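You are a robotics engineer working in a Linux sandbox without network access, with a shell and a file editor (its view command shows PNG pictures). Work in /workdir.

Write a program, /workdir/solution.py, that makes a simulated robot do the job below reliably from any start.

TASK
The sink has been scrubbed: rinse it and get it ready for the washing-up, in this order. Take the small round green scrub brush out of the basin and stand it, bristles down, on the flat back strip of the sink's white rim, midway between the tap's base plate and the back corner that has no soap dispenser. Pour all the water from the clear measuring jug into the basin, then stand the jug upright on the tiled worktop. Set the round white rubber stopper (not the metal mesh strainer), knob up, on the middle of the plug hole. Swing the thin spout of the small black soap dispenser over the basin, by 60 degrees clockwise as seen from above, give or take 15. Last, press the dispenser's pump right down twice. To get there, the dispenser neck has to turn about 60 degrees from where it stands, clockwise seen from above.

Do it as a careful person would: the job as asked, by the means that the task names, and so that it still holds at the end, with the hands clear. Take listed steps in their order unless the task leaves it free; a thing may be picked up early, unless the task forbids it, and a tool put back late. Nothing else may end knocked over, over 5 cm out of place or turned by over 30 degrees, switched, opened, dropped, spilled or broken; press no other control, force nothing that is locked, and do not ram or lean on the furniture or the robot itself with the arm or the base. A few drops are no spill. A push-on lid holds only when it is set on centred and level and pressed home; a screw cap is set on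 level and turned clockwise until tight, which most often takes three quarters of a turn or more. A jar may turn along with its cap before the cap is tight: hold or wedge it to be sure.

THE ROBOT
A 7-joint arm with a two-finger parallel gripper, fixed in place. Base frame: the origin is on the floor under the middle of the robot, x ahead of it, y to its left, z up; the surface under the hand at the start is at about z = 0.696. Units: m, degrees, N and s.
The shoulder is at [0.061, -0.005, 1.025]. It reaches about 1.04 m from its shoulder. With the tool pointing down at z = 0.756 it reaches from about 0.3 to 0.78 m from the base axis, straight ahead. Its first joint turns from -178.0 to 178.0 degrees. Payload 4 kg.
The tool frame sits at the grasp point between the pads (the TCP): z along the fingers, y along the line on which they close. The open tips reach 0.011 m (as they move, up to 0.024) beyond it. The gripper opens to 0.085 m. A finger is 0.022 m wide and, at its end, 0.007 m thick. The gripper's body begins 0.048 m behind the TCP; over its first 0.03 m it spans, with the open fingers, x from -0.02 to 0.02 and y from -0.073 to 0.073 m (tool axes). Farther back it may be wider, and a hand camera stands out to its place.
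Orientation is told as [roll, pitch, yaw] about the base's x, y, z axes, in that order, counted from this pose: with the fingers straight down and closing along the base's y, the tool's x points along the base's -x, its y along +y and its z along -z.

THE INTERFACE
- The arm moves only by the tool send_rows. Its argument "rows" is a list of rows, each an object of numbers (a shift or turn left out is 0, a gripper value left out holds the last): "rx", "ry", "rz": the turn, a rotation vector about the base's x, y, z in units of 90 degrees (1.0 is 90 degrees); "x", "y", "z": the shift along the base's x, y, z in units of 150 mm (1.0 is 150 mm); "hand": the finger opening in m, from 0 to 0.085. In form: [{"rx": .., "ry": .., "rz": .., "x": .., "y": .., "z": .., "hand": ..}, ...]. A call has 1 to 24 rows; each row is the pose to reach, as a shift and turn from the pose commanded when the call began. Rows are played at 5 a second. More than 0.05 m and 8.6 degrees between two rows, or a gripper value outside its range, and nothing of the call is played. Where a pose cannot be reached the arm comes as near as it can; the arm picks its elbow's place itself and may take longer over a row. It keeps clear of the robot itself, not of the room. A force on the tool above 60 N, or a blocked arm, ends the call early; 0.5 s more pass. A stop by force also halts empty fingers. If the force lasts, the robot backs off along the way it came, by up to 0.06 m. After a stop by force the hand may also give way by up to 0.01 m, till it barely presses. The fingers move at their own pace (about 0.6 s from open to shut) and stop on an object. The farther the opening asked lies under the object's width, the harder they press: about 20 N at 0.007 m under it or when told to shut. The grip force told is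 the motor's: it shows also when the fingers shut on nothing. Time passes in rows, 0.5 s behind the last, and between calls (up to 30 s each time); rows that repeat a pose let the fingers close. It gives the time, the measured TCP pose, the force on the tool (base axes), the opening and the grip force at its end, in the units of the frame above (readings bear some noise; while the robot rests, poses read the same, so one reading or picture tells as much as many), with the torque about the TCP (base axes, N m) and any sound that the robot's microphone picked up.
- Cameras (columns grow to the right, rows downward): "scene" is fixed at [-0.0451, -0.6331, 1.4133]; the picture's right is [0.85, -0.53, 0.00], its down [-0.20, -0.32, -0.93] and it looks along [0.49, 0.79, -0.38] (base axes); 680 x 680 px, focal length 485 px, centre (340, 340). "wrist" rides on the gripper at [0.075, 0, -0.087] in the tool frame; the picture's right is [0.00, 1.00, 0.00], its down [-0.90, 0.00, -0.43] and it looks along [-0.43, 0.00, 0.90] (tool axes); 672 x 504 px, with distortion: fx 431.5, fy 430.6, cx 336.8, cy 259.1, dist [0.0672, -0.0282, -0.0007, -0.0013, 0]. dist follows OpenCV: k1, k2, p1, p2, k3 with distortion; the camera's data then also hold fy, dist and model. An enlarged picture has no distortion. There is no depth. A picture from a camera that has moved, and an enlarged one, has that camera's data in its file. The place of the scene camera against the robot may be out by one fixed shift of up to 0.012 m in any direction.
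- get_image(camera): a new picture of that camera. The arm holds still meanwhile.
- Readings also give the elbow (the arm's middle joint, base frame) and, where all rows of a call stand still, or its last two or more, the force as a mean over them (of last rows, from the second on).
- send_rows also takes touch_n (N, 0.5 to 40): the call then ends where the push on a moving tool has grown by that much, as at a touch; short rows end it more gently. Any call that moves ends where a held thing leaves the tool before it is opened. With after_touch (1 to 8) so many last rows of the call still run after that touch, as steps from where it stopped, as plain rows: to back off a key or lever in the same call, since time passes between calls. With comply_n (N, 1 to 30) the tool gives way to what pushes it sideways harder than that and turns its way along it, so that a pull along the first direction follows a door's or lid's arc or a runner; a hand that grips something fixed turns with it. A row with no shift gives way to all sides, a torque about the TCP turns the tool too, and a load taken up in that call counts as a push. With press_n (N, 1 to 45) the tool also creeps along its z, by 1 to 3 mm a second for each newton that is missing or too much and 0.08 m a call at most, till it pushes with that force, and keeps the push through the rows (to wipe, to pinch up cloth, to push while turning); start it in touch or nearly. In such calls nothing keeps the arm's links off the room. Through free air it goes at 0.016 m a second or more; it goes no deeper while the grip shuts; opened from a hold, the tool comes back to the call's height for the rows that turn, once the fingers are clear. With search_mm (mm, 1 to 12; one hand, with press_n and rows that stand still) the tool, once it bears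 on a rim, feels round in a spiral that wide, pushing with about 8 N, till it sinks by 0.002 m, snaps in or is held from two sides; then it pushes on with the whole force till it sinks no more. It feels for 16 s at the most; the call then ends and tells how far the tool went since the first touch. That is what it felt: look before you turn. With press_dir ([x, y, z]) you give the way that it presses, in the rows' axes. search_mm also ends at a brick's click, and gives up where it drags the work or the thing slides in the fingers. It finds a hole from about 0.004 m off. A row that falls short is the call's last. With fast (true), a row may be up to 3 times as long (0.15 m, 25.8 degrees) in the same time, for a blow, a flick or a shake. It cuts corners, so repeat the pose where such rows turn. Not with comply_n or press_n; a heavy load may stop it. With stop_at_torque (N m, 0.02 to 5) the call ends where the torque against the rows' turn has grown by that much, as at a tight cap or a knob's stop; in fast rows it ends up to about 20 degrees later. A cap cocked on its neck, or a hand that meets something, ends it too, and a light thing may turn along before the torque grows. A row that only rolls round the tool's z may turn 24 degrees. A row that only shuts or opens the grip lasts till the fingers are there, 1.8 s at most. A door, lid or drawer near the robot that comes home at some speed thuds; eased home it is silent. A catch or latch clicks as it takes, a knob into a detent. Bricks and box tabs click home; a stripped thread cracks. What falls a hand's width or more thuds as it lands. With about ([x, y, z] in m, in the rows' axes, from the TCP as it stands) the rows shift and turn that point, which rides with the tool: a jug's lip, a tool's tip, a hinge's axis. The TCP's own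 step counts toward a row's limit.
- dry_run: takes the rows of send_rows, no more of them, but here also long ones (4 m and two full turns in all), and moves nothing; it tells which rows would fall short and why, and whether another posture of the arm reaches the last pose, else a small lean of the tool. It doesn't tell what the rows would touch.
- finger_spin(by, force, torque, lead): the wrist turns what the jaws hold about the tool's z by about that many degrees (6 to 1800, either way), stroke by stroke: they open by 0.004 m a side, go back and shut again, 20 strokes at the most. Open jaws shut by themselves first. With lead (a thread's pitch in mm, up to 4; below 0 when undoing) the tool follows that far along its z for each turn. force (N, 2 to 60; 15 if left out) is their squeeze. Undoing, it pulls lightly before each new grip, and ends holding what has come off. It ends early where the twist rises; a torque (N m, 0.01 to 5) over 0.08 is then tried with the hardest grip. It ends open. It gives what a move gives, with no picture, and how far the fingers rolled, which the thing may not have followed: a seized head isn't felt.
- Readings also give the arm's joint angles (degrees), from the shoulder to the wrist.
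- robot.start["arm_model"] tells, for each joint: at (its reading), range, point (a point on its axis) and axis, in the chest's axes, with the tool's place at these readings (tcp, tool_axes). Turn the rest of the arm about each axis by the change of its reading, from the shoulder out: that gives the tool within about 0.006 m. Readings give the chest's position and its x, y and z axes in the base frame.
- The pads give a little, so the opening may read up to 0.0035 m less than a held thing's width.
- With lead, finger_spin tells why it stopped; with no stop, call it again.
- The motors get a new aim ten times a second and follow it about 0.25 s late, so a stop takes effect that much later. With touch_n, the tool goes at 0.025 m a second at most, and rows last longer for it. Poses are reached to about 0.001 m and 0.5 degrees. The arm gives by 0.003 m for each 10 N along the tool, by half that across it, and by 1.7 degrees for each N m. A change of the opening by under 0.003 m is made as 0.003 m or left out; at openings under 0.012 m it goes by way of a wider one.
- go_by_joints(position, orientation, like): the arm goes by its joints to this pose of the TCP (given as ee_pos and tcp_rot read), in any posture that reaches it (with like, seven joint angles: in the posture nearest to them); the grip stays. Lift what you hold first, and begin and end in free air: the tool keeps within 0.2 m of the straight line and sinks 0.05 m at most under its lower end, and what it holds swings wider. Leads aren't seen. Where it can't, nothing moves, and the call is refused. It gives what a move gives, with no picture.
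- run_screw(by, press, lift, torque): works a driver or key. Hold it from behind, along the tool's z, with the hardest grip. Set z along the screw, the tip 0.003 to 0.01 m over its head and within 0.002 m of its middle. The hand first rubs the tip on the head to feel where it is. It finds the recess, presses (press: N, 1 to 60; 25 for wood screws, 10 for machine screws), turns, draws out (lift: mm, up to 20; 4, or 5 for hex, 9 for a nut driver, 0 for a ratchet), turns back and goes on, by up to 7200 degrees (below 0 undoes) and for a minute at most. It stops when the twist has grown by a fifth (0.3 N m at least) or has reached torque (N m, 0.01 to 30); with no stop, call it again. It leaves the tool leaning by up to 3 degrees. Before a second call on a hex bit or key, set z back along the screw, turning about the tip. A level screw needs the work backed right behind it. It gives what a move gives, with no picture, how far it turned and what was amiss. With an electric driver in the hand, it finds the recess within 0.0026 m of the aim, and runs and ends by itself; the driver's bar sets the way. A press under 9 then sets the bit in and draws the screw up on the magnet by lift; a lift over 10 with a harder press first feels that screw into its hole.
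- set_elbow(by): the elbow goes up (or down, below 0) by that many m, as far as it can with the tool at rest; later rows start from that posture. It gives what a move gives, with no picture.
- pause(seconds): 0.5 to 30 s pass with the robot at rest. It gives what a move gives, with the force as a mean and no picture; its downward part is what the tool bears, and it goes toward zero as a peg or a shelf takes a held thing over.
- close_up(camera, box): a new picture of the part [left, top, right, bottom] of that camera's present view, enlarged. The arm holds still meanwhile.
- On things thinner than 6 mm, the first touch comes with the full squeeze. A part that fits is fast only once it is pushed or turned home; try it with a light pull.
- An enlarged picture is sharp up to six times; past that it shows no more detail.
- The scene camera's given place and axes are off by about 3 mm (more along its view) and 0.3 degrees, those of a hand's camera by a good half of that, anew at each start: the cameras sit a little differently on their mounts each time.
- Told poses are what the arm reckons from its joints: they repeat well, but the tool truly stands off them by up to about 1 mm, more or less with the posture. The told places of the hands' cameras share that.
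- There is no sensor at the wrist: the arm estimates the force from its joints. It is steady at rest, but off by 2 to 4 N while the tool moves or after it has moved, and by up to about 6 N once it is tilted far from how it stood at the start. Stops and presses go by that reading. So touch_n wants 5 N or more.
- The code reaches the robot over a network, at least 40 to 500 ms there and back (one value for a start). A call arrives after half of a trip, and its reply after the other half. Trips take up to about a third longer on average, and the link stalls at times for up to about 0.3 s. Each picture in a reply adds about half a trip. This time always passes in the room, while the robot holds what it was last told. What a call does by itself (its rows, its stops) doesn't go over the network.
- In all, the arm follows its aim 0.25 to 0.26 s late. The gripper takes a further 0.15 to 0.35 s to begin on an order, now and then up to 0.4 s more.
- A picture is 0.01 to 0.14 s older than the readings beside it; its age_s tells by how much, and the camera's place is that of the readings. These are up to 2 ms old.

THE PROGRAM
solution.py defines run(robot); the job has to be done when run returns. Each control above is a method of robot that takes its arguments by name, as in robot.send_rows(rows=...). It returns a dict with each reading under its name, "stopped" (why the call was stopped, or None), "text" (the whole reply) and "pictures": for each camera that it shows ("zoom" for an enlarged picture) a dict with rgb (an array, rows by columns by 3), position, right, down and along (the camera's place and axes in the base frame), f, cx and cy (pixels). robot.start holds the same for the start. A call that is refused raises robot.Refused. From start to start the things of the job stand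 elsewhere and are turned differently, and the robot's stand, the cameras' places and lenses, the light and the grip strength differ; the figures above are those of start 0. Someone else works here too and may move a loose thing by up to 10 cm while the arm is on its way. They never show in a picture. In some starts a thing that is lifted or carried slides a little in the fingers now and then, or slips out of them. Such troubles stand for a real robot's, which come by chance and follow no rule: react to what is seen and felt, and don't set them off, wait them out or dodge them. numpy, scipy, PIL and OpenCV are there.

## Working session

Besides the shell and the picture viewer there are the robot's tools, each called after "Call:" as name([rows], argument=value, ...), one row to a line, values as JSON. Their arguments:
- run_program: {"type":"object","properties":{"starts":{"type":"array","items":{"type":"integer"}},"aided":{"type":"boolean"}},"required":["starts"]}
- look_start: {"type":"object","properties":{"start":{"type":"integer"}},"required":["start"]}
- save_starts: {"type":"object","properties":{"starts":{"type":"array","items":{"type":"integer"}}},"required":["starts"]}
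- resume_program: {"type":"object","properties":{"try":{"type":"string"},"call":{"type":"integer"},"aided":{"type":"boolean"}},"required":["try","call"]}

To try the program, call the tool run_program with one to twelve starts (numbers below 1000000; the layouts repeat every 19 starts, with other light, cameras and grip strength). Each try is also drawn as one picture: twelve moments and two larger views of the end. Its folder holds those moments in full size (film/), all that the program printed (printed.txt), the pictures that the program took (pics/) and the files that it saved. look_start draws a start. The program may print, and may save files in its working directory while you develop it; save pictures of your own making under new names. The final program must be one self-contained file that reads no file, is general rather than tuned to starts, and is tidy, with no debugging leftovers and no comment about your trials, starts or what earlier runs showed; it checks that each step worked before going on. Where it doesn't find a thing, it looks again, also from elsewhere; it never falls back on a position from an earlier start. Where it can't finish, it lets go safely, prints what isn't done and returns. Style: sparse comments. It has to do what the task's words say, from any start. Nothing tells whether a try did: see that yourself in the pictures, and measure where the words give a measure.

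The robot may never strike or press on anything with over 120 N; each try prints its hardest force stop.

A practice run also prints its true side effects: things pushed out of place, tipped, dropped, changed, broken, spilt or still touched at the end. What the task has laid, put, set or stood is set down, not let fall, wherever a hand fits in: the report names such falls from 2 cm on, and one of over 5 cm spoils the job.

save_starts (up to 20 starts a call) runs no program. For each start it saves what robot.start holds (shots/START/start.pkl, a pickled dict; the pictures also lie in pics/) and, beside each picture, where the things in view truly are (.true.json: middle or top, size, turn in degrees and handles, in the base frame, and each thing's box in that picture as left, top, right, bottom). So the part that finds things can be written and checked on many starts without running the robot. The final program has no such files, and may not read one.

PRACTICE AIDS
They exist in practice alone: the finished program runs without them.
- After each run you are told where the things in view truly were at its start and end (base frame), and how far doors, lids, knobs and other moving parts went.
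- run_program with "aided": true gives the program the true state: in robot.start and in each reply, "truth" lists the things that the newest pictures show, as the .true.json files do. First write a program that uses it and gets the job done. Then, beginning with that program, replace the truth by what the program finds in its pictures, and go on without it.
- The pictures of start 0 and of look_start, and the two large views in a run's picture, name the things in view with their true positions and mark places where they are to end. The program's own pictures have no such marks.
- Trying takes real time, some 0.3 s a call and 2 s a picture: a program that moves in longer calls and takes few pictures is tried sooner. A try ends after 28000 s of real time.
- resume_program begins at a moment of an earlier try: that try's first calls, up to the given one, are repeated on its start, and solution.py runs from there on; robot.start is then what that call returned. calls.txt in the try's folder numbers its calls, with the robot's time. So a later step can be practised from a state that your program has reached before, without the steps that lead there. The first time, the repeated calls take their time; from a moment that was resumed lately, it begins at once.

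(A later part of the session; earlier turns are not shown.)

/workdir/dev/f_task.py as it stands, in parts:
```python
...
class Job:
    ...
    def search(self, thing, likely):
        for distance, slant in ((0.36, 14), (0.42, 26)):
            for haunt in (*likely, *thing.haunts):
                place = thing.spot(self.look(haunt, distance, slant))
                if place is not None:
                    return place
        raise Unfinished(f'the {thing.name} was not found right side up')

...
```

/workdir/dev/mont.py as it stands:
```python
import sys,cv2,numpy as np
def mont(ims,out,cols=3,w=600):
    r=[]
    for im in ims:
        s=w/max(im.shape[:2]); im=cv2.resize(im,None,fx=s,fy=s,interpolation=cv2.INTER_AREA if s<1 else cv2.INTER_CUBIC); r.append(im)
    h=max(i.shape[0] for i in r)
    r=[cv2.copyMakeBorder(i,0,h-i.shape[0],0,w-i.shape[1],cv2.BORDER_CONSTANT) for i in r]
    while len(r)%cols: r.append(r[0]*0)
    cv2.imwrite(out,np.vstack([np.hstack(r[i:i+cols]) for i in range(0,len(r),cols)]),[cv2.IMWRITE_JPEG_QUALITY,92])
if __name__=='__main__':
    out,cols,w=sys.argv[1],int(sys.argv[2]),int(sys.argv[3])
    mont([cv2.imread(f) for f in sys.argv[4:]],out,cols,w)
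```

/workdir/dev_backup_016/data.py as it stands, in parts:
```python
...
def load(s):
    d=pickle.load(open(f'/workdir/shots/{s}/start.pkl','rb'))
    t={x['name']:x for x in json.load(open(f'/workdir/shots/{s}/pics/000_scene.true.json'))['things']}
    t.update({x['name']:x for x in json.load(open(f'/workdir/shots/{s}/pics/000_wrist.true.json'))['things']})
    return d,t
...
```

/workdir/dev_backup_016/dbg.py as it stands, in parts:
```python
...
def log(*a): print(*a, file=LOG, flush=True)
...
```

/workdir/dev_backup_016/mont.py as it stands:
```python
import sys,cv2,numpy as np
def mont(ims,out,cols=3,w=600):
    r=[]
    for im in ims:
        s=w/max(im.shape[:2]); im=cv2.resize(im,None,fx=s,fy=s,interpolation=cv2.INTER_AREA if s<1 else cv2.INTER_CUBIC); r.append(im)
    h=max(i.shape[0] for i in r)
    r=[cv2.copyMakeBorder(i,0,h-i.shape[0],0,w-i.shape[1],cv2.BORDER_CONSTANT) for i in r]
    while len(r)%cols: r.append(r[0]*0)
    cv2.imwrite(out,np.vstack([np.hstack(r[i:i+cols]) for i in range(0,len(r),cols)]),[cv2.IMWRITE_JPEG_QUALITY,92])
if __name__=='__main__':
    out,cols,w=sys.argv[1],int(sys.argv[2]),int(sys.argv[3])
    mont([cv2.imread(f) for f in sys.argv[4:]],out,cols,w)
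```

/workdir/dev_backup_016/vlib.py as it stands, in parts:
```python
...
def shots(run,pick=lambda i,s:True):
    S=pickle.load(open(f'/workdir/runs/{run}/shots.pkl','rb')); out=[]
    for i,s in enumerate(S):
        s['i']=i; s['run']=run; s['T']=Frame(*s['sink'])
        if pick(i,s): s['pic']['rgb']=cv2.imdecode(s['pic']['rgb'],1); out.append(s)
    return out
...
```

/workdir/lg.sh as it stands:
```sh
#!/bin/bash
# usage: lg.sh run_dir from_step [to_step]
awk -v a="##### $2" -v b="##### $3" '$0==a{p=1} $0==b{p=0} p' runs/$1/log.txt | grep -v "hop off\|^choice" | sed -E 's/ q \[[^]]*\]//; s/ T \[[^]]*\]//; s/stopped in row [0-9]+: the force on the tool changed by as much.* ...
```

View /tmp/water.png

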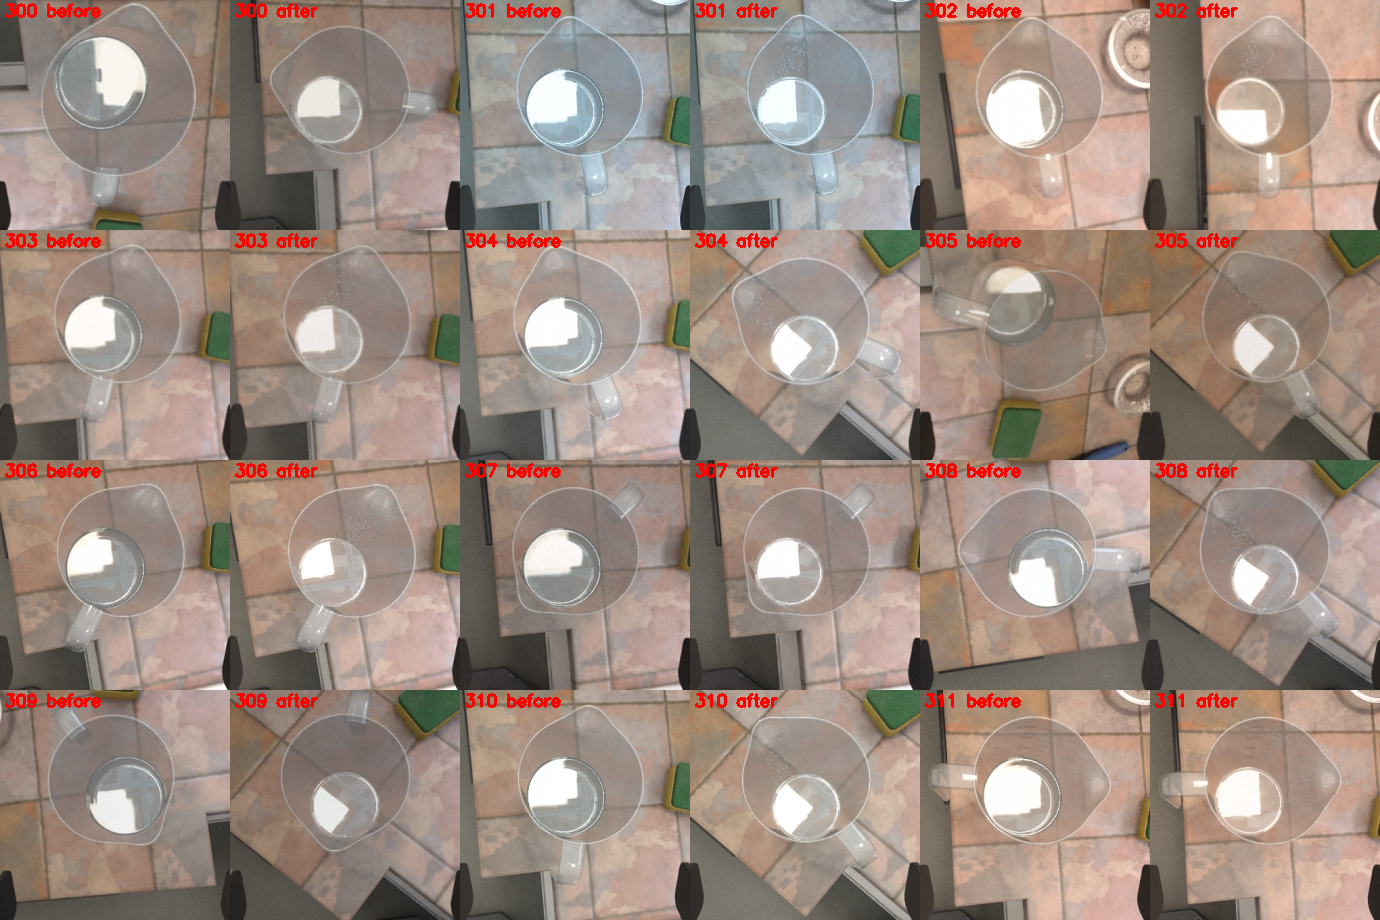

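Call:
run_program(starts=[303,302], aided=true)

```text
start 303: the program ran to its end; ended at 427 s after 221 calls; force stops 0; side effects: none; picture: runs/018_start303/film.png
truly, at the start (base frame, m): palm scrub brush middle [0.657, -0.028, 0.723], turned -82.0 degrees; sink ledge top [0.782, 0.325, 0.915], turned -90.0 degrees; measuring jug middle [0.287, 0.682, 0.975], turned -165.0 degrees; white sink middle [0.606, 0.099, 0.673], turned -90.0 degrees; rubber sink stopper middle [0.59, 0.51, 0.917], turned -90.0 degrees; plug hole top [0.533, 0.081, 0.696], turned -90.0 degrees; dispenser neck middle [0.77, -0.107, 0.942], turned to 60.0 degrees (shut 0.0, open 60.0); soap pump middle [0.766, -0.109, 0.961], slid to -0.0 (shut 0.0, open 0.013); tap spout middle [0.66, 0.1, 1.256], turned to 0.0 degrees (shut 0.0, open 55.0)
truly, at the end (base frame, m): palm scrub brush middle [0.783, 0.335, 0.942], turned -8.0 degrees; sink ledge top [0.782, 0.325, 0.915], turned -90.0 degrees; measuring jug middle [0.26, 0.603, 0.975], turned -107.0 degrees; white sink middle [0.606, 0.099, 0.673], turned -90.0 degrees; rubber sink stopper middle [0.537, 0.079, 0.71], turned -132.0 degrees; plug hole top [0.533, 0.081, 0.696], turned -90.0 degrees; dispenser neck middle [0.77, -0.107, 0.942], turned to -0.5 degrees (shut 0.0, open 60.0); soap pump middle [0.766, -0.105, 0.961], slid to -0.0 (shut 0.0, open 0.013); tap spout middle [0.66, 0.1, 1.256], turned to 0.0 degrees (shut 0.0, open 55.0); tap lever middle [0.775, 0.026, 1.05], turned to 0.0 degrees (shut 0.0, open 28.0); temperature knob middle [0.77, 0.036, 1.018], turned to -0.0 degrees (shut 0.0, open 80.0)
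truly, parts that move: dispenser neck turns from 0 (shut) to 60 (open) degrees: 60 at the start, -0.8 to 60 on the way, -0.5 at the end; soap pump slides from 0 (shut) to 13 (open) mm: -0 at the start, -0 to 13 on the way, -0 at the end; tap spout turns from 0 (shut) to 55 (open) degrees: 0 at the start, 0 to 0 on the way, 0 at the end; tap lever turns from 0 (shut) to 28 (open) degrees: 0 at the start, 0 to 0 on the way, 0 at the end; temperature knob turns from 0 (shut) to 80 (open) degrees: -0 at the start, -0 to -0 on the way, -0 at the end; cream cleanser flip lid turns from 0 (shut) to 150 (open) degrees: -0 at the start, -0 to -0 on the way, -0 at the end; spray bottle trigger turns from 0 (shut) to 20 (open) degrees: -0 at the start, -0 to -0 on the way, -0 at the end; top drawer slides from 0 (shut) to 640 (open) mm: 0 at the start, 0 to 0 on the way, 0 at the end
All steps are done.

start 302: the program ran to its end; ended at 354 s after 167 calls; force stops 0; side effects: none; picture: runs/018_start302/film.png
truly, at the start (base frame, m): palm scrub brush middle [0.268, -0.636, 0.723], turned -107.0 degrees; sink ledge top [0.606, -0.5, 0.915], turned -135.0 degrees; measuring jug middle [0.527, 0.19, 0.975], turned -134.0 degrees; white sink middle [0.321, -0.535, 0.673], turned -135.0 degrees; rubber sink stopper middle [0.601, -0.233, 0.917], turned -135.0 degrees; plug hole top [0.257, -0.496, 0.696], turned -135.0 degrees; soap pump middle [0.288, -0.796, 0.961], slid to -0.0 (shut 0.0, open 0.013); tap spout middle [0.361, -0.573, 1.256], turned to 0.0 degrees (shut 0.0, open 55.0)
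truly, at the end (base frame, m): palm scrub brush middle [0.608, -0.501, 0.942], turned -81.0 degrees; sink ledge top [0.606, -0.5, 0.915], turned -135.0 degrees; measuring jug middle [0.53, 0.19, 0.975], turned -136.0 degrees; white sink middle [0.321, -0.535, 0.673], turned -135.0 degrees; rubber sink stopper middle [0.26, -0.495, 0.71], turned 148.0 degrees; plug hole top [0.257, -0.496, 0.696], turned -135.0 degrees; dispenser neck middle [0.292, -0.797, 0.942], turned to 0.6 degrees (shut 0.0, open 60.0); soap pump middle [0.291, -0.792, 0.961], slid to -0.0 (shut 0.0, open 0.013); tap spout middle [0.361, -0.573, 1.256], turned to 0.0 degrees (shut 0.0, open 55.0)
truly, parts that move: soap pump slides from 0 (shut) to 13 (open) mm: -0 at the start, -0 to 13 on the way, -0 at the end; tap spout turns from 0 (shut) to 55 (open) degrees: 0 at the start, 0 to 0 on the way, 0 at the end; tap lever turns from 0 (shut) to 28 (open) degrees: 0 at the start, 0 to 0 on the way, 0 at the end; temperature knob turns from 0 (shut) to 80 (open) degrees: -0 at the start, -0 to -0 on the way, -0 at the end; dispenser neck turns from 0 (shut) to 60 (open) degrees: 60 at the start, 0.6 to 60 on the way, 0.6 at the end; cream cleanser flip lid turns from 0 (shut) to 150 (open) degrees: -0 at the start, -0 to -0 on the way, -0 at the end; top drawer slides from 0 (shut) to 640 (open) mm: 0 at the start, 0 to 0 on the way, 0 at the end; window handle turns from 0 (shut) to 90 (open) degrees: 0 at the start, 0 to 0 on the way, 0 at the end
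All steps are done.
```

```bash
cd /workdir && cp final_017.py solution.py && grep -n "#####" runs/018_start303/log.txt | head -20; W=150 ./lg.sh 018_start303 "emptying the jug" "setting the stopper" | grep -v "^ t.*gap 0.08" | head -70; echo; W=170 ./lg.sh 018_start302 "standing the brush on the rim" "swinging the spout" | grep -v "^ t" | head -40
```

```text
1:##### survey
31:##### stand_brush
70:##### rinse
200:##### set_stopper
277:##### swing_spout
319:##### press_pump
345:##### check_over
```

```bash
cd /workdir && W=140 ./lg.sh 018_start303 rinse set_stopper | grep -v "^ t.*gap 0.08" | sed -E 's/ z \[[^]]*\]//; s/brush [^;]*;//; s/stopper [^;]*;//' | head -90; echo; W=150 ./lg.sh 018_start302 stand_brush swing_spout | grep -v "^ t" | head -40
```

```text
##### rinse
shot 8 wrist   jug [-0.246 0.601 0.975] yaw -165.0 til
 jug Jug(centre=([-0.224, 0.607, 0.903]), yaw=(194.44233351967904)) 0.8344101986642611
shot 9 wrist   jug [-0.246 0.601 0.975] yaw -165.0 til
 jug Jug(centre=([-0.2249, 0.6075, 0.903 ]), yaw=(194.28122939700896)) 0.9192667815644863
 water 0.044 0.9211566
pour plan Jug(centre=([-0.2249, 0.6075, 0.903 ]), yaw=(194.28122939700896)) None
shift ((1.0848040822143092), Hold(side=120, lean=20, flip=False), (60.71877060299104))
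shot 10 wrist   jug [-0.246 0.601 0.975] yaw -165.0 ti
 still Jug(centre=([-0.2236, 0.6057, 0.903 ]), yaw=(194.1162193373463)) 0.971416116618424
shot 11 wrist   jug [-0.246 0.601 0.975] yaw -165.0 ti
 still Jug(centre=([-0.2237, 0.6057, 0.903 ]), yaw=(194.37793707818616)) 0.9573978969029018
 t 96.0 [-0.1849 0.5667 1.0805] F [ 0.6 -0.6 -1. ] gap 0.0504 0.1 
 t 98.9 [-0.1856 0.5665 1.021 ] F [-0.1 1.9 -0.2] gap 0.0504 0.1 
 t 100.5 [-0.186 0.5668 1.022 ] F [-0.7 1.9 1.2] gap 0.0064 32.6 
 t 101.7 [-0.1845 0.5659 1.0269] F [ 0.7 1.4 -5.7] gap 0.006 32.3 
 t 103.0 [-0.1857 0.5676 1.0551] F [ 0.3 0.1 -6.5] gap 0.006 32.0 
 t 106.4 [-0.2151 0.5558 1.0531] F [-1.3 0.2 -5. ] gap 0.0055 32.2 
 t 110.0 [-0.2152 0.5559 1.0246] F [ 1.4 -0.8 -5. ] gap 0.0055 32.1 TOUCH
touch 0.0036000000000000476
 t 111.5 [-0.2156 0.5558 1.0249] F [ 1.5 -0.9 -1. ] gap 0.0499 0.1 
 t 113.3 [-0.2157 0.5555 1.1337] F [ 0.2 0.8 -3.2] gap 0.0499 0.1 
shot 12 wrist   jug [-0.273 0.53 0.975] yaw -108.0 til
 jug Jug(centre=([-0.2616, 0.5462, 0.903 ]), yaw=(251.52430330404448)) 0.8946136215985832
shot 13 wrist   jug [-0.273 0.53 0.975] yaw -108.0 til
 jug Jug(centre=([-0.2623, 0.5473, 0.903 ]), yaw=(251.33683520469123)) 0.9191633321471133
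 water 0.041999999999999996 0.9084824
pour plan Jug(centre=([-0.2623, 0.5473, 0.903 ]), yaw=(251.33683520469123)) ((1.0494783490719857), Hold(side=0, lean=0, flip=False))
shot 14 wrist   jug [-0.273 0.53 0.975] yaw -108.0 til
 still Jug(centre=([-0.2615, 0.5407, 0.903 ]), yaw=(251.80687762300582)) 0.9284167819552951
shot 15 wrist   jug [-0.273 0.53 0.975] yaw -108.0 til
 still Jug(centre=([-0.2619, 0.541 , 0.903 ]), yaw=(251.1776731571633)) 0.9352246583813298
 t 144.4 [-0.2872 0.4736 1.0092] F [-0.4 -0.8 1.5] gap 0.0508 32.7 
 t 145.6 [-0.2872 0.4737 1.0169] F [-0.4 -2.3 -6.7] gap 0.0504 32.9 
pour (Pour(lip=([-0.07, 0.2 ]), swing=(93.66316479530877), low=1.04), (0.04496921810819439), (19.144378863187313))
 t 147.5 [-0.2866 0.4739 1.0671] F [ 1.2 -0.1 -1.3] gap 0.0228 3.4 stopped in row 6: the held thing left the tool; the comman
SLIPPED
shot 16 wrist   jug [-0.276 0.519 0.977] yaw -107.0 ti
shot 17 wrist   jug [-0.276 0.519 0.975] yaw -107.0 ti
 jug Jug(centre=([-0.2646, 0.5354, 0.903 ]), yaw=(252.8805996372584)) 0.8926703242932336
shot 18 wrist   jug [-0.276 0.519 0.975] yaw -107.0 ti
 jug Jug(centre=([-0.2649, 0.5364, 0.903 ]), yaw=(252.5943230131035)) 0.915517322087692
 water 0.044 0.91617125
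pour plan Jug(centre=([-0.2649, 0.5364, 0.903 ]), yaw=(252.5943230131035)) ((1.1910065324115413), Hold(side=0, lean=0, flip=False))
shot 19 wrist   jug [-0.276 0.519 0.975] yaw -107.0 ti
 still Jug(centre=([-0.2643, 0.5299, 0.903 ]), yaw=(252.98960517150698)) 0.9310231026404542
shot 20 wrist   jug [-0.276 0.519 0.975] yaw -107.0 ti
 still Jug(centre=([-0.2642, 0.5304, 0.903 ]), yaw=(252.4771470059484)) 0.9407702053294462
 t 183.9 [-0.2879 0.4623 1.0094] F [-0.9 -2.4 3.8] gap 0.0504 32.9 
 t 186.0 [-0.2874 0.4633 1.0184] F [ 0.6 0.8 -5.5] gap 0.0504 33.0 
pour (Pour(lip=([-0.07, 0.2 ]), swing=(92.40567698689654), low=0.98), (0.045), (18.225862056559546))
 t 188.0 [-0.2875 0.4632 1.0691] F [ 1.1 -0.2 -5.9] gap 0.0504 32.5 
shot 21 wrist   jug [-0.275 0.522 1.035] yaw -107.0 ti
 t 193.9 [0.0723 0.1625 1.0689] F [-0.7 -2.4 -4.7] gap 0.0504 32.1 
shot 22 wrist   jug [0.01 0.179 1.035] yaw -14.0 tilt 
 t 196.4 [0.07 0.1625 1.1131] F [ 1.1 -1. -4.6] gap 0.0504 32.1 
 t 202.5 [0.0184 0.1765 1.1113] F [ 0.1 -1.9 -2.4] gap 0.0504 32.2 
 t 205.2 [-0.0188 0.1862 1.1225] F [ 0.4 -0. 0.5] gap 0.0504 31.5 
 t 207.8 [-0.0715 0.2002 1.1316] F [ 0.8 1.2 -1.1] gap 0.0504 31.4 
 t 211.4 [-0.0716 0.2002 1.132 ] F [ 1.1 1. -1. ] gap 0.0504 31.7 
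shot 23 wrist   jug [-0.028 0.188 1.081] yaw 164.0 til
 t 216.9 [0.0252 0.1975 1.0689] F [-0.2 0.1 -1.2] gap 0.0504 30.7 
 t 221.1 [-0.288 0.4626 1.0688] F [-2.4 1.2 -0.5] gap 0.0504 30.7 
 t 226.5 [-0.2875 0.4626 1.0102] F [ 0.9 -1.6 0.6] gap 0.0504 30.9 
 t 227.8 [-0.2875 0.4621 1.0098] F [ 1.5 -1.1 2.1] gap 0.0504 31.2 TOUCH
touch 0.0008000000000001339
shot 24 wrist   jug [-0.273 0.522 0.975] yaw -107.0 ti
 jug Jug(centre=([-0.2606, 0.5355, 0.903 ]), yaw=(252.54063911463996)) 0.8266185178595075
shot 25 wrist   jug [-0.273 0.522 0.975] yaw -107.0 ti
 jug Jug(centre=([-0.2605, 0.5366, 0.903 ]), yaw=(252.56377101637423)) 0.9196657083802304
 water 0.004 0.7683342

##### stand_brush
shot 3 wrist brush [ 0.107 -0.091 0.723] yaw -62.0 tilt 0; stopper [0.057 0.429 0.917] yaw -90.0 tilt 0; jug [-0.294 0.676 0.975] yaw -89.0 tilt 0; 
 fits [(0.91, ([ 0.1065, -0.0878, 0.696 ]))]
shot 4 wrist brush [ 0.107 -0.091 0.723] yaw -62.0 tilt 0; stopper [0.057 0.429 0.917] yaw -90.0 tilt 0; jug [-0.294 0.676 0.975] yaw -89.0 tilt 0; 
 fits [(0.87, ([ 0.1054, -0.0908, 0.696 ]))]
shot 5 wrist brush [ 0.107 -0.091 0.723] yaw -62.0 tilt 0; stopper [0.057 0.429 0.917] yaw -90.0 tilt 0; jug [-0.294 0.676 0.975] yaw -89.0 tilt 0; 
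 fits [(0.83, ([ 0.1049, -0.0913, 0.696 ]))]
shot 6 wrist brush [ 0.107 -0.092 0.758] yaw -62.0 tilt 0; stopper [0.057 0.429 0.917] yaw -90.0 tilt 0; jug [-0.294 0.676 0.975] yaw -89.0 tilt 0; 
touch -0.00010000000000010001
shot 7 wrist brush [0.252 0.245 0.942] yaw -36.0 tilt 0; stopper [0.057 0.429 0.917] yaw -90.0 tilt 0; jug [-0.294 0.676 0.975] yaw -89.0 tilt 0; 
 fits [(0.88, ([0.2512, 0.2443, 0.915 ]))]
##### rinse
shot 8 wrist brush [0.252 0.245 0.942] yaw -36.0 tilt 0; stopper [0.057 0.429 0.917] yaw -90.0 tilt 0; jug [-0.294 0.676 0.975] yaw -89.0 tilt 0; 
 jug Jug(centre=([-0.2941, 0.695 , 0.903 ]), yaw=(271.21278351059755)) 0.8622359566066576
shot 9 wrist brush [0.252 0.245 0.942] yaw -36.0 tilt 0; stopper [0.057 0.429 0.917] yaw -90.0 tilt 0; jug [-0.294 0.676 0.975] yaw -89.0 tilt 0; 
 jug Jug(centre=([-0.2938, 0.6932, 0.903 ]), yaw=(270.58220564807704)) 0.8783568042819783
 water 0.044 0.9765971
pour plan Jug(centre=([-0.2938, 0.6932, 0.903 ]), yaw=(270.58220564807704)) ((1.1632339858911616), Hold(side=0, lean=0, flip=True))
shot 10 wrist brush [0.252 0.245 0.942] yaw -36.0 tilt 0; stopper [0.057 0.429 0.917] yaw -90.0 tilt 0; jug [-0.294 0.676 0.975] yaw -89.0 tilt 0; 
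 still Jug(centre=([-0.296 , 0.6951, 0.903 ]), yaw=(270.3394881347977)) 0.8642066506778493
shot 11 wrist brush [0.252 0.245 0.942] yaw -36.0 tilt 0; stopper [0.057 0.429 0.917] yaw -90.0 tilt 0; jug [-0.294 0.676 0.975] yaw -89.0 tilt 0; 
 still Jug(centre=([-0.2958, 0.6948, 0.903 ]), yaw=(270.2989765799415)) 0.8965967893600464
pour (Pour(lip=([-0.07, 0.2 ]), swing=(-210.58220564807698), low=0.98), (0.045), (20.0))
shot 12 wrist brush [0.252 0.245 0.942] yaw -36.0 tilt 0; stopper [0.057 0.429 0.917] yaw -90.0 tilt 0; jug [-0.293 0.676 1.035] yaw -91.0 tilt 1; 
shot 13 wrist brush [0.252 0.245 0.942] yaw -36.0 tilt 0; stopper [0.057 0.429 0.917] yaw -90.0 tilt 0; jug [-0.025 0.273 1.035] yaw 59.0 tilt 1; 
shot 14 wrist brush [0.252 0.245 0.942] yaw -36.0 tilt 0; stopper [0.057 0.429 0.917] yaw -90.0 tilt 0; jug [-0.045 0.24 1.081] yaw -112.0 tilt 104; 
touch 0.000700000000000145
shot 15 wrist brush [0.252 0.245 0.942] yaw -36.0 tilt 0; stopper [0.057 0.429 0.917] yaw -90.0 tilt 0; jug [-0.292 0.678 0.975] yaw -91.0 tilt 0; 
 jug Jug(centre=([-0.083 , 0.8282, 0.903 ]), yaw=(33.69462059144725)) 0.7719751753897037
shot 16 wrist brush [0.252 0.245 0.942] yaw -36.0 tilt 0; stopper [0.057 0.429 0.917] yaw -90.0 tilt 0; jug [-0.292 0.678 0.975] yaw -91.0 tilt 0; 
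 jug Jug(centre=([-0.1478, 0.8603, 0.903 ]), yaw=(305.35821787727406)) 0.29646963992361297
shot 17 wrist brush [0.252 0.245 0.942] yaw -36.0 tilt 0; stopper [0.057 0.429 0.917] yaw -90.0 tilt 0; jug [-0.292 0.678 0.975] yaw -91.0 tilt 0; 
 jug Jug(centre=([-0.0463, 0.9711, 0.903 ]), yaw=(160.98319310645834)) 0.607698029162837
shot 18 wrist brush [0.252 0.245 0.942] yaw -36.0 tilt 0; stopper [0.057 0.429 0.917] yaw -90.0 tilt 0; jug [-0.292 0.678 0.975] yaw -91.0 tilt 0; 
 jug Jug(centre=([-0.2915, 0.6951, 0.903 ]), yaw=(268.77027097922695)) 0.8859000771732654
shot 19 wrist brush [0.252 0.245 0.942] yaw -36.0 tilt 0; stopper [0.057 0.429 0.917] yaw -90.0 tilt 0; jug [-0.292 0.678 0.975] yaw -91.0 tilt 0; 
 jug Jug(centre=([-0.291 , 0.6953, 0.903 ]), yaw=(268.7451233936381)) 0.868569907495531
 water 0.004 0.8753487
##### set_stopper
shot 20 wrist brush [0.252 0.245 0.942] yaw -36.0 tilt 0; stopper [0.057 0.429 0.917] yaw -90.0 tilt 0; jug [-0.292 0.678 0.975] yaw -91.0 tilt 0; 
```

```bash
cd /workdir && ls runs/017_start302/film; awk '{printf "%s:%s@%s ", $1, substr($4,1,4), $2} END{print ""}' runs/017_start302/calls.txt | cut -c500-1400; cat dev/shots.py | head -40; python3 - <<'EOF'
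import glob,cv2,numpy as np,pickle,json
fs=sorted(glob.glob('runs/017_start302/pics/*_wrist.png'))
ims=[]
for f in fs[8:16]:
    im=cv2.resize(cv2.imread(f),(384,288),interpolation=cv2.INTER_AREA)
    cv2.putText(im,f.split('/')[-1][:3],(4,16),0,0.55,(0,0,255),2)
    ims.append(im)
    print(f[-13:], np.round(json.load(open(f[:-3]+'json'))['position'],3))
S=pickle.load(open('runs/018_start302/shots.pkl','rb'))
for i in (8,15,16,18):
    im=cv2.resize(cv2.imdecode(S[i]['pic']['rgb'],1)[...,::-1].copy(),(384,288),interpolation=cv2.INTER_AREA)
    cv2.putText(im,'replay %d'%i,(4,16),0,0.55,(0,0,255),2)
    ims.append(im)
cv2.imwrite('/tmp/m302.png',np.vstack([np.hstack(ims[i:i+4]) for i in range(0,len(ims),4)]))
EOF
```

```text
00_0s.png
01_20s.png
02_41s.png
03_64s.png
04_81s.png
05_103s.png
06_127s.png
07_157s.png
08_190s.png
09_237s.png
10_281s.png
11_331s.png
:go_b@81.0 41:get_@81.2 42:go_b@88.9 43:go_b@92.0 44:send@92.9 45:get_@93.1 46:send@96.1 47:get_@96.2 48:send@97.5 49:send@100.6 50:send@102.8 51:send@104.1 52:send@106.1 53:send@111.6 54:send@116.3 55:send@118.8 56:send@124.3 57:send@127.1 58:send@129.8 59:paus@133.5 60:send@139.0 61:send@144.5 62:send@148.5 63:send@154.0 64:send@155.3 65:send@156.8 66:send@158.7 67:send@159.7 68:go_b@163.1 69:get_@163.2 70:go_b@170.4 71:get_@170.6 72:go_b@177.2 73:go_b@179.3 74:get_@179.4 75:go_b@186.1 76:go_b@188.6 77:send@190.2 78:send@191.1 79:get_@191.3 80:send@194.2 81:get_@194.4 82:send@195.7 83:send@198.0 84:send@199.5 85:send@200.9 86:send@202.4 87:send@207.9 88:send@209.4 89:send@213.5 90:send@215.4 91:send@219.4 92:send@220.9 93:get_@221.0 94:go_b@225.0 95:go_b@228.8 96:get_@228.9 97:go_b@231.6 98:go_b@232.7 99:go_b@233.7 100:go_b@235.1 101:go_b@237.1 102:go_b@241.7 103:get_@241.8 104:go_b@244
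import pickle,cv2,numpy as np,sys
from mont import mont
def load_shots(run):
    S=pickle.load(open(f'/workdir/runs/{run}/shots.pkl','rb'))
    for s in S: s['pic']['rgb']=cv2.imdecode(s['pic']['rgb'],1)
    return S
if __name__=='__main__':
    S=load_shots(sys.argv[1]); idx=[int(a) for a in sys.argv[5:]]
    ims=[]
    for i in idx:
        im=S[i]['pic']['rgb'][:,:,::-1].copy(); cv2.putText(im,str(i),(5,25),0,.8,(0,0,255),2); ims.append(im)
    mont(ims,sys.argv[2],int(sys.argv[3]),int(sys.argv[4]))
050_wrist.png [0.407 0.095 1.411]
054_wrist.png [0.464 0.213 1.31 ]
059_wrist.png [0.433 0.198 1.206]
062_wrist.png [0.433 0.198 1.156]
091_wrist.png [0.46  0.167 1.411]
094_wrist.png [0.506 0.289 1.31 ]
097_wrist.png [ 0.517 -0.194  1.253]
104_wrist.png [ 0.63  -0.218  1.12 ]
```

View /tmp/m302.png

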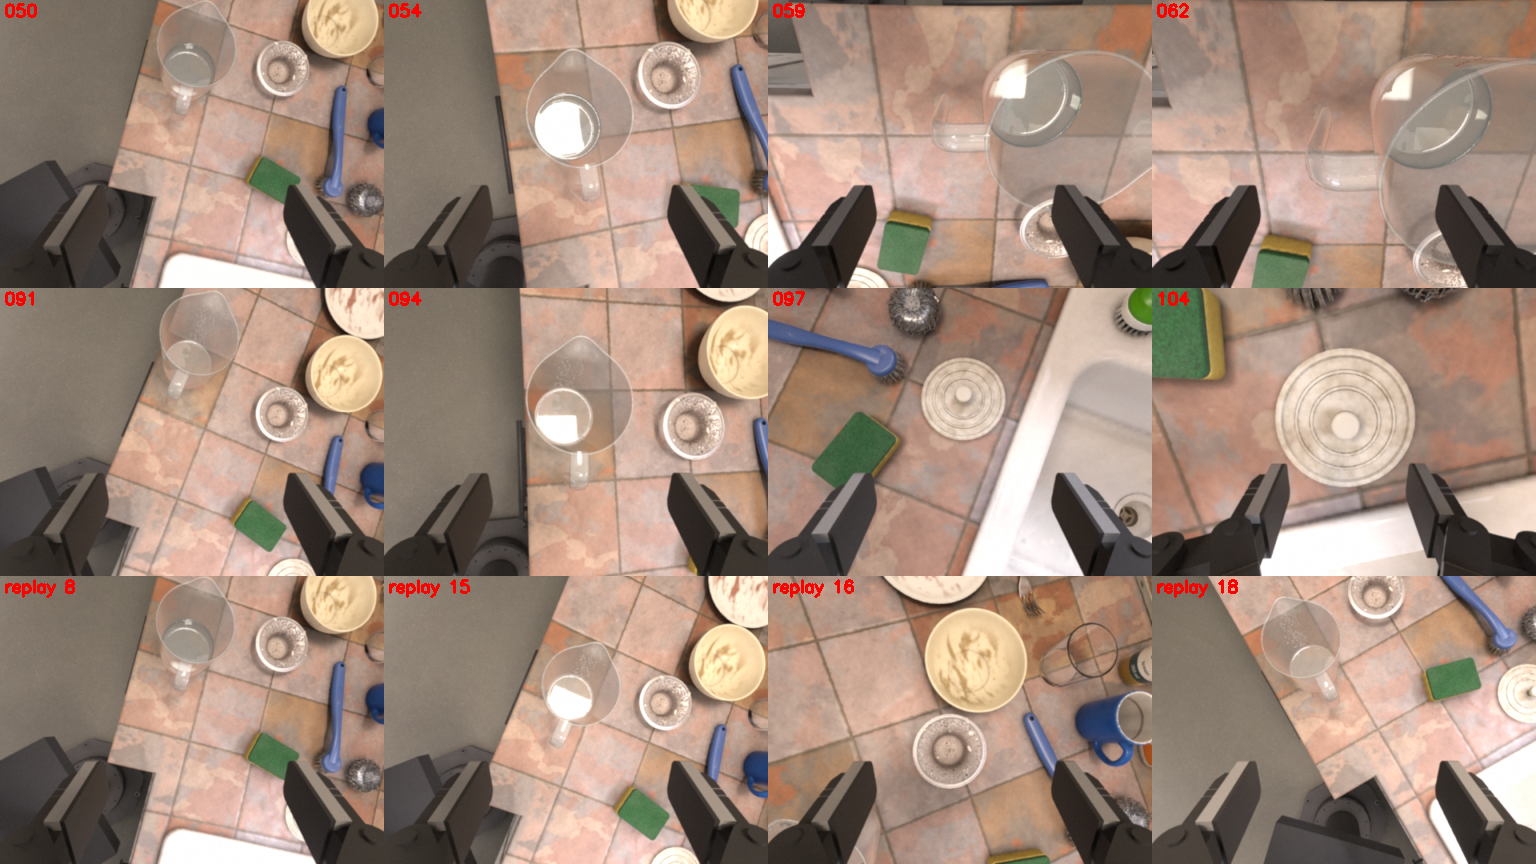

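```bash
cd /workdir && python3 - <<'EOF'
import glob,re,numpy as np
for d in sorted(glob.glob('runs/01[2-8]_start*')):
    try: L=open(d+'/log.txt').read().split('\n')
    except FileNotFoundError: continue
    last={}; held=False; step=''
    for l in L:
        if l.startswith('#####'): step=l[6:]
        m=re.search(r'gap ([\d.]+) ([\d.]+)',l)
        if m and float(m[2])>5: last={}
        if l.startswith('shot'):
            for n,v,y in re.findall(r'(brush|stopper|jug) \[([^\]]*)\] yaw (\S+)',l):
                p=np.array(v.split(),float)
                if n in last and np.linalg.norm(p-last[n][0])>0.012 and abs(p[2]-last[n][0][2])<0.004:
                    print(d[5:],step,n,'moved',round(np.linalg.norm(p-last[n][0]),3),(p-last[n][0])[:2].round(3),'yaw',float(y)-last[n][1])
                last[n]=(p,float(y))
EOF
awk '{printf "%s:%s@%s ", $1, substr($4,1,4), $2} END{print ""}' runs/018_start302/calls.txt | cut -c800-1100; python3 - <<'EOF'
import cv2,numpy as np
ims=[cv2.resize(cv2.imread('/workdir/runs/017_start302/film/'+f),(500,500),interpolation=cv2.INTER_AREA) for f in ('04_81s.png','07_157s.png','08_190s.png')]
cv2.imwrite('/tmp/f302.png',np.hstack(ims))
EOF
```

```text
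012_start49 stand_brush brush moved 0.081 [-0.078  0.022] yaw 11.0
013_start35 stand_brush brush moved 0.057 [-0.056 -0.013] yaw -2.0
014_start200 stand_brush brush moved 0.092 [-0.024  0.089] yaw 12.0
014_start202 stand_brush brush moved 0.076 [-0.076 -0.005] yaw -7.0
014_start209 stand_brush brush moved 0.022 [0.018 0.012] yaw 9.0
015_start202 stand_brush brush moved 0.055 [-0.055 -0.003] yaw 12.0
015_start217 stand_brush brush moved 0.082 [-0.041  0.071] yaw -3.0
015_start218 stand_brush brush moved 0.028 [0.01  0.026] yaw -19.0
016_start227 stand_brush brush moved 0.078 [-0.018 -0.076] yaw 1.0
016_start231 stand_brush brush moved 0.071 [-0.026  0.066] yaw -4.0
et_@132.2 63:send@137.8 64:send@143.3 65:send@147.4 66:send@152.8 67:send@154.2 68:send@155.6 69:send@157.7 70:send@158.7 71:go_b@162.1 72:get_@162.2 73:go_b@167.5 74:go_b@169.8 75:get_@169.9 76:go_b@175.9 77:get_@176.1 78:go_b@182.1 79:go_b@184.8 80:get_@184.9 81:go_b@189.8 82:get_@190.0 83:go_b@194
```

View /tmp/f302.png

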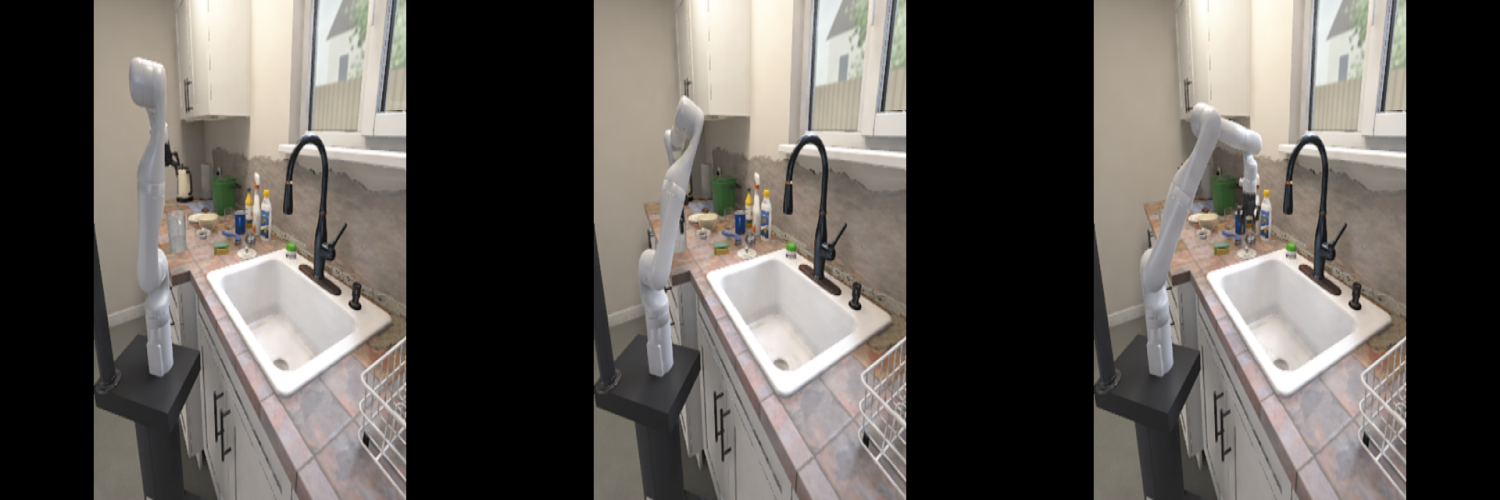

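```bash
cd /workdir && cat > solution.py <<'EOF'
def run(robot):
    def show(tag, r):
        jug = [(t['centre'], t['yaw'], t['tilt']) for t in r.get('truth') or [] if t['name'] == 'measuring jug']
        print(tag, r['clock'], r['ee_pos'], r['tcp_rot'], r['joint angles'], r['finger_gap'], r['force'], jug)
    show('start', robot.start)
    show('pic', robot.get_image(camera='wrist'))
    robot.pause(seconds=3)
    show('pic', robot.get_image(camera='wrist'))
    robot.send_rows(rows=[dict(z=0.2 * i) for i in range(1, 6)])
    show('up', robot.get_image(camera='wrist'))
    robot.pause(seconds=5)
    show('pic', robot.get_image(camera='wrist'))
EOF
```

```text
(no output)
```

Call:
resume_program(try="017_start302", call=67, aided=true)

```text
start 302: the program crashed; ended at 160 s after 1 calls; force stops 0; side effects: none; picture: runs/019_start302/film.png
truly, at the start (base frame, m): palm scrub brush middle [0.268, -0.636, 0.723], turned -107.0 degrees; sink ledge top [0.606, -0.5, 0.915], turned -135.0 degrees; measuring jug middle [0.527, 0.19, 0.975], turned -134.0 degrees; white sink middle [0.321, -0.535, 0.673], turned -135.0 degrees; rubber sink stopper middle [0.601, -0.233, 0.917], turned -135.0 degrees; plug hole top [0.257, -0.496, 0.696], turned -135.0 degrees; soap pump middle [0.288, -0.796, 0.961], slid to -0.0 (shut 0.0, open 0.013); tap spout middle [0.361, -0.573, 1.256], turned to 0.0 degrees (shut 0.0, open 55.0)
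truly, at the end (base frame, m): palm scrub brush middle [0.607, -0.5, 0.942], turned -111.0 degrees; sink ledge top [0.606, -0.5, 0.915], turned -135.0 degrees; measuring jug middle [0.569, 0.275, 0.975], turned -138.0 degrees; white sink middle [0.321, -0.535, 0.673], turned -135.0 degrees; rubber sink stopper middle [0.601, -0.233, 0.917], turned -135.0 degrees; plug hole top [0.257, -0.496, 0.696], turned -135.0 degrees; soap pump middle [0.288, -0.796, 0.961], slid to -0.0 (shut 0.0, open 0.013); mesh sink strainer middle [0.716, 0.115, 0.918], turned -135.0 degrees; sponge middle [0.583, -0.074, 0.919]; dish brush middle [0.75, -0.078, 0.923], turned -131.0 degrees; cereal bowl middle [0.849, 0.142, 0.937], turned -135.0 degrees; top drawer middle [0.687, 0.048, 0.767], slid to 0.0 (shut 0.0, open 0.64)
truly, parts that move: soap pump slides from 0 (shut) to 13 (open) mm: -0 at the start, -0 to -0 on the way, -0 at the end; tap spout turns from 0 (shut) to 55 (open) degrees: 0 at the start, 0 to 0 on the way, 0 at the end; tap lever turns from 0 (shut) to 28 (open) degrees: 0 at the start, 0 to 0 on the way, 0 at the end; temperature knob turns from 0 (shut) to 80 (open) degrees: -0 at the start, -0 to -0 on the way, -0 at the end; cream cleanser flip lid turns from 0 (shut) to 150 (open) degrees: -0 at the start, -0 to -0 on the way, -0 at the end; top drawer slides from 0 (shut) to 640 (open) mm: 0 at the start, 0 to 0 on the way, 0 at the end
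start 159.7 [0.486, 0.1452, 1.119] [-0.2, -0.1, -44.9] [-14.9, 29.2, -61.2, 68.7, 25.5, 95.8, 95.0] 0.0852 [0.3, 0.3, 0.0] [([0.569, 0.275, 0.975], -138.0, 0)]
Traceback (most recent call last):
  File "solution.py", line 6, in run
    show('pic', robot.get_image(camera='wrist'))
    ~~~~^^^^^^^^^^^^^^^^^^^^^^^^^^^^^^^^^^^^^^^^
  File "solution.py", line 4, in show
    print(tag, r['clock'], r['ee_pos'], r['tcp_rot'], r['joint angles'], r['finger_gap'], r['force'], jug)
               ~^^^^^^^^^
KeyError: 'clock'
```

```bash
cd /workdir && cat > solution.py <<'EOF'
def run(robot):
    def show(tag, r):
        jug = [(t['centre'], t['yaw'], t['tilt']) for t in r.get('truth') or [] if t['name'] == 'measuring jug']
        print(tag, r.get('clock'), r.get('ee_pos'), r.get('finger_gap'), r.get('force'), jug)
    show('start', robot.start)
    for i in range(6):
        show('up', robot.send_rows(rows=[dict(z=0.02 / 0.15)]))
        show('  pic', robot.get_image(camera='wrist'))
    robot.pause(seconds=3)
    show('pic', robot.get_image(camera='wrist'))
EOF
```

```text
(no output)
```

Call:
resume_program(try="017_start302", call=65, aided=true)

```text
start 302: the program ran to its end; ended at 168 s after 14 calls; force stops 0; side effects: none; picture: runs/020_start302/film.png
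truly, at the start (base frame, m): palm scrub brush middle [0.268, -0.636, 0.723], turned -107.0 degrees; sink ledge top [0.606, -0.5, 0.915], turned -135.0 degrees; measuring jug middle [0.527, 0.19, 0.975], turned -134.0 degrees; white sink middle [0.321, -0.535, 0.673], turned -135.0 degrees; rubber sink stopper middle [0.601, -0.233, 0.917], turned -135.0 degrees; plug hole top [0.257, -0.496, 0.696], turned -135.0 degrees; soap pump middle [0.288, -0.796, 0.961], slid to -0.0 (shut 0.0, open 0.013); tap spout middle [0.361, -0.573, 1.256], turned to 0.0 degrees (shut 0.0, open 55.0)
truly, at the end (base frame, m): palm scrub brush middle [0.607, -0.5, 0.942], turned -111.0 degrees; sink ledge top [0.606, -0.5, 0.915], turned -135.0 degrees; measuring jug middle [0.569, 0.275, 0.975], turned -138.0 degrees; white sink middle [0.321, -0.535, 0.673], turned -135.0 degrees; rubber sink stopper middle [0.601, -0.233, 0.917], turned -135.0 degrees; plug hole top [0.257, -0.496, 0.696], turned -135.0 degrees; soap pump middle [0.288, -0.796, 0.961], slid to -0.0 (shut 0.0, open 0.013); mesh sink strainer middle [0.716, 0.115, 0.918], turned -135.0 degrees; sponge middle [0.583, -0.074, 0.919]; dish brush middle [0.75, -0.078, 0.923], turned -131.0 degrees; cereal bowl middle [0.849, 0.142, 0.937], turned -135.0 degrees; top drawer middle [0.687, 0.048, 0.767], slid to 0.0 (shut 0.0, open 0.64)
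truly, parts that move: soap pump slides from 0 (shut) to 13 (open) mm: -0 at the start, -0 to -0 on the way, -0 at the end; tap spout turns from 0 (shut) to 55 (open) degrees: 0 at the start, 0 to 0 on the way, 0 at the end; tap lever turns from 0 (shut) to 28 (open) degrees: 0 at the start, 0 to 0 on the way, 0 at the end; temperature knob turns from 0 (shut) to 80 (open) degrees: -0 at the start, -0 to -0 on the way, -0 at the end; cream cleanser flip lid turns from 0 (shut) to 150 (open) degrees: -0 at the start, -0 to -0 on the way, -0 at the end; top drawer slides from 0 (shut) to 640 (open) mm: 0 at the start, 0 to 0 on the way, 0 at the end
start 156.8 [0.486, 0.1455, 1.0094] 0.0852 [-0.1, -0.6, -0.4] [([0.53, 0.189, 0.975], -137.0, 0)]
up 157.7 [0.4866, 0.1455, 1.0297] 0.0852 [-0.3, 1.3, -0.5] [([0.53, 0.189, 0.975], -137.0, 0)]
  pic None None None None [([0.53, 0.189, 0.975], -137.0, 0)]
up 158.8 [0.4861, 0.1461, 1.0495] 0.0852 [0.3, 0.4, -0.1] [([0.53, 0.189, 0.975], -137.0, 0)]
  pic None None None None [([0.53, 0.189, 0.975], -137.0, 0)]
up 159.9 [0.4858, 0.1455, 1.0697] 0.0852 [0.2, 0.5, 0.4] [([0.53, 0.189, 0.975], -137.0, 0)]
  pic None None None None [([0.53, 0.189, 0.975], -137.0, 0)]
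up 161.1 [0.4861, 0.1459, 1.0901] 0.0852 [-0.5, 0.7, 0.0] [([0.53, 0.189, 0.975], -137.0, 0)]
  pic None None None None [([0.53, 0.189, 0.975], -137.0, 0)]
up 162.2 [0.4861, 0.1457, 1.1094] 0.0852 [-0.4, 1.2, -0.5] [([0.53, 0.189, 0.975], -137.0, 0)]
  pic None None None None [([0.539, 0.21, 0.975], -137.0, 0)]
up 163.3 [0.4861, 0.1457, 1.1298] 0.0852 [0.3, -0.1, -0.7] [([0.569, 0.275, 0.975], -138.0, 0)]
  pic None None None None [([0.569, 0.275, 0.975], -138.0, 0)]
pic None None None None [([0.569, 0.275, 0.975], -138.0, 0)]
```

```bash
cd /workdir && cp final_017.py solution.py && sed -n 44,68p dev/d4_jug.py; cat dev/vlib.py | head -30; nproc
```

```text
    return Jug(at_height(pose, TOP_Z), pose[2]), best


def spot_jug(view):
    """The jug that stands upright in a view, or None."""
    grid = level_grid(view.under((336, 220), JUG_RIM_Z), 0.3, 0.00125)
    field = -lines(view.plan(view.white, grid), 1.0, 0.012)
    guesses = []
    for yaw in range(0, 360, 9):
        fit, place = peak(match(field, grid, RIM_POINTS, doubled(RIM_NORMALS @ turn(Z, yaw).T), yaw), grid)
        guesses.append((fit, yaw, place))
    guesses.sort(key=lambda guess: -guess[0])
    jug, fit = max((fit_jug(view, Jug(place, yaw)) for _, yaw, place in guesses[:12]), key=lambda found: found[1])
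    log('   jug', jug, fit)  # DEV
    return jug if fit > 0.5 else None


def still_there(view, jug):
    seen, fit = fit_jug(view, jug)
    log('   still', seen, fit)  # DEV
    return fit > 0.55 and apart(seen.centre, jug.centre) < 0.007


def water_depth(view, jug):
    """The height of the bluish disc in the jug: its water, or else its bottom."""
import sys,time,glob,os,pickle
log=lambda *a:None
for f in ('a_base','d1_view','d2_sink','d3_things','d4_jug','d5_pump'):
    if os.path.exists(f+'.py'): exec(open(f+'.py').read())
from mont import mont
np.set_printoptions(precision=4, suppress=True, linewidth=170)
DOWN=np.diag([-1.0,1.0,-1.0])
def runs(*pre): return sorted(os.path.basename(os.path.dirname(p)) for q in pre for p in glob.glob('/workdir/runs/%s*/shots.pkl'%q))
def shots(run,pick=lambda i,s:True):
    S=pickle.load(open(f'/workdir/runs/{run}/shots.pkl','rb')); out=[]
    for i,s in enumerate(S):
        s['i']=i; s['run']=run; s['T']=Frame(*s['sink'])
        if pick(i,s): s['pic']['rgb']=cv2.imdecode(s['pic']['rgb'],1); out.append(s)
    return out
def tool(s,F=None):
    F=F or s['T']; st=s['state']
    return F.from_base(st['ee_pos']),F.axes.T@Rotation.from_euler('xyz',st['tcp_rot'],degrees=True).as_matrix()@DOWN
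def view(s,F=None):
    F=F or s['T']
    return View(s['pic'],F,finger_corners(tool(s,F),s['state']['finger_gap']) if s['cam']=='wrist' else ())
def show(a): return np.nan_to_num(a).clip(0,255).astype(np.uint8)[:,:,::-1].copy()
def dots(im,v,P,c=(0,0,255),r=1,k=1):
    for u in v.project(np.asarray(P)).reshape(-1,2): cv2.circle(im,tuple(int(round((x+.5)*k)) for x in u),r,c,-1)
def label(im,t): cv2.putText(im,str(t),(4,16),0,.5,(0,0,255),1); return im
def true_jug(s):
    t=s['truth']['measuring jug']; yaw=t['yaw']-s['T'].yaw
    return s['T'].from_base(t['centre'])-.015*heading(yaw),yaw
def standing(i,s): return s['tag']=='rinse' and s['cam']=='wrist' and s['state']['finger_gap']>.07 and 'measuring jug' in s['seen'] and s['truth']['measuring jug']['tilt']<1
2
```

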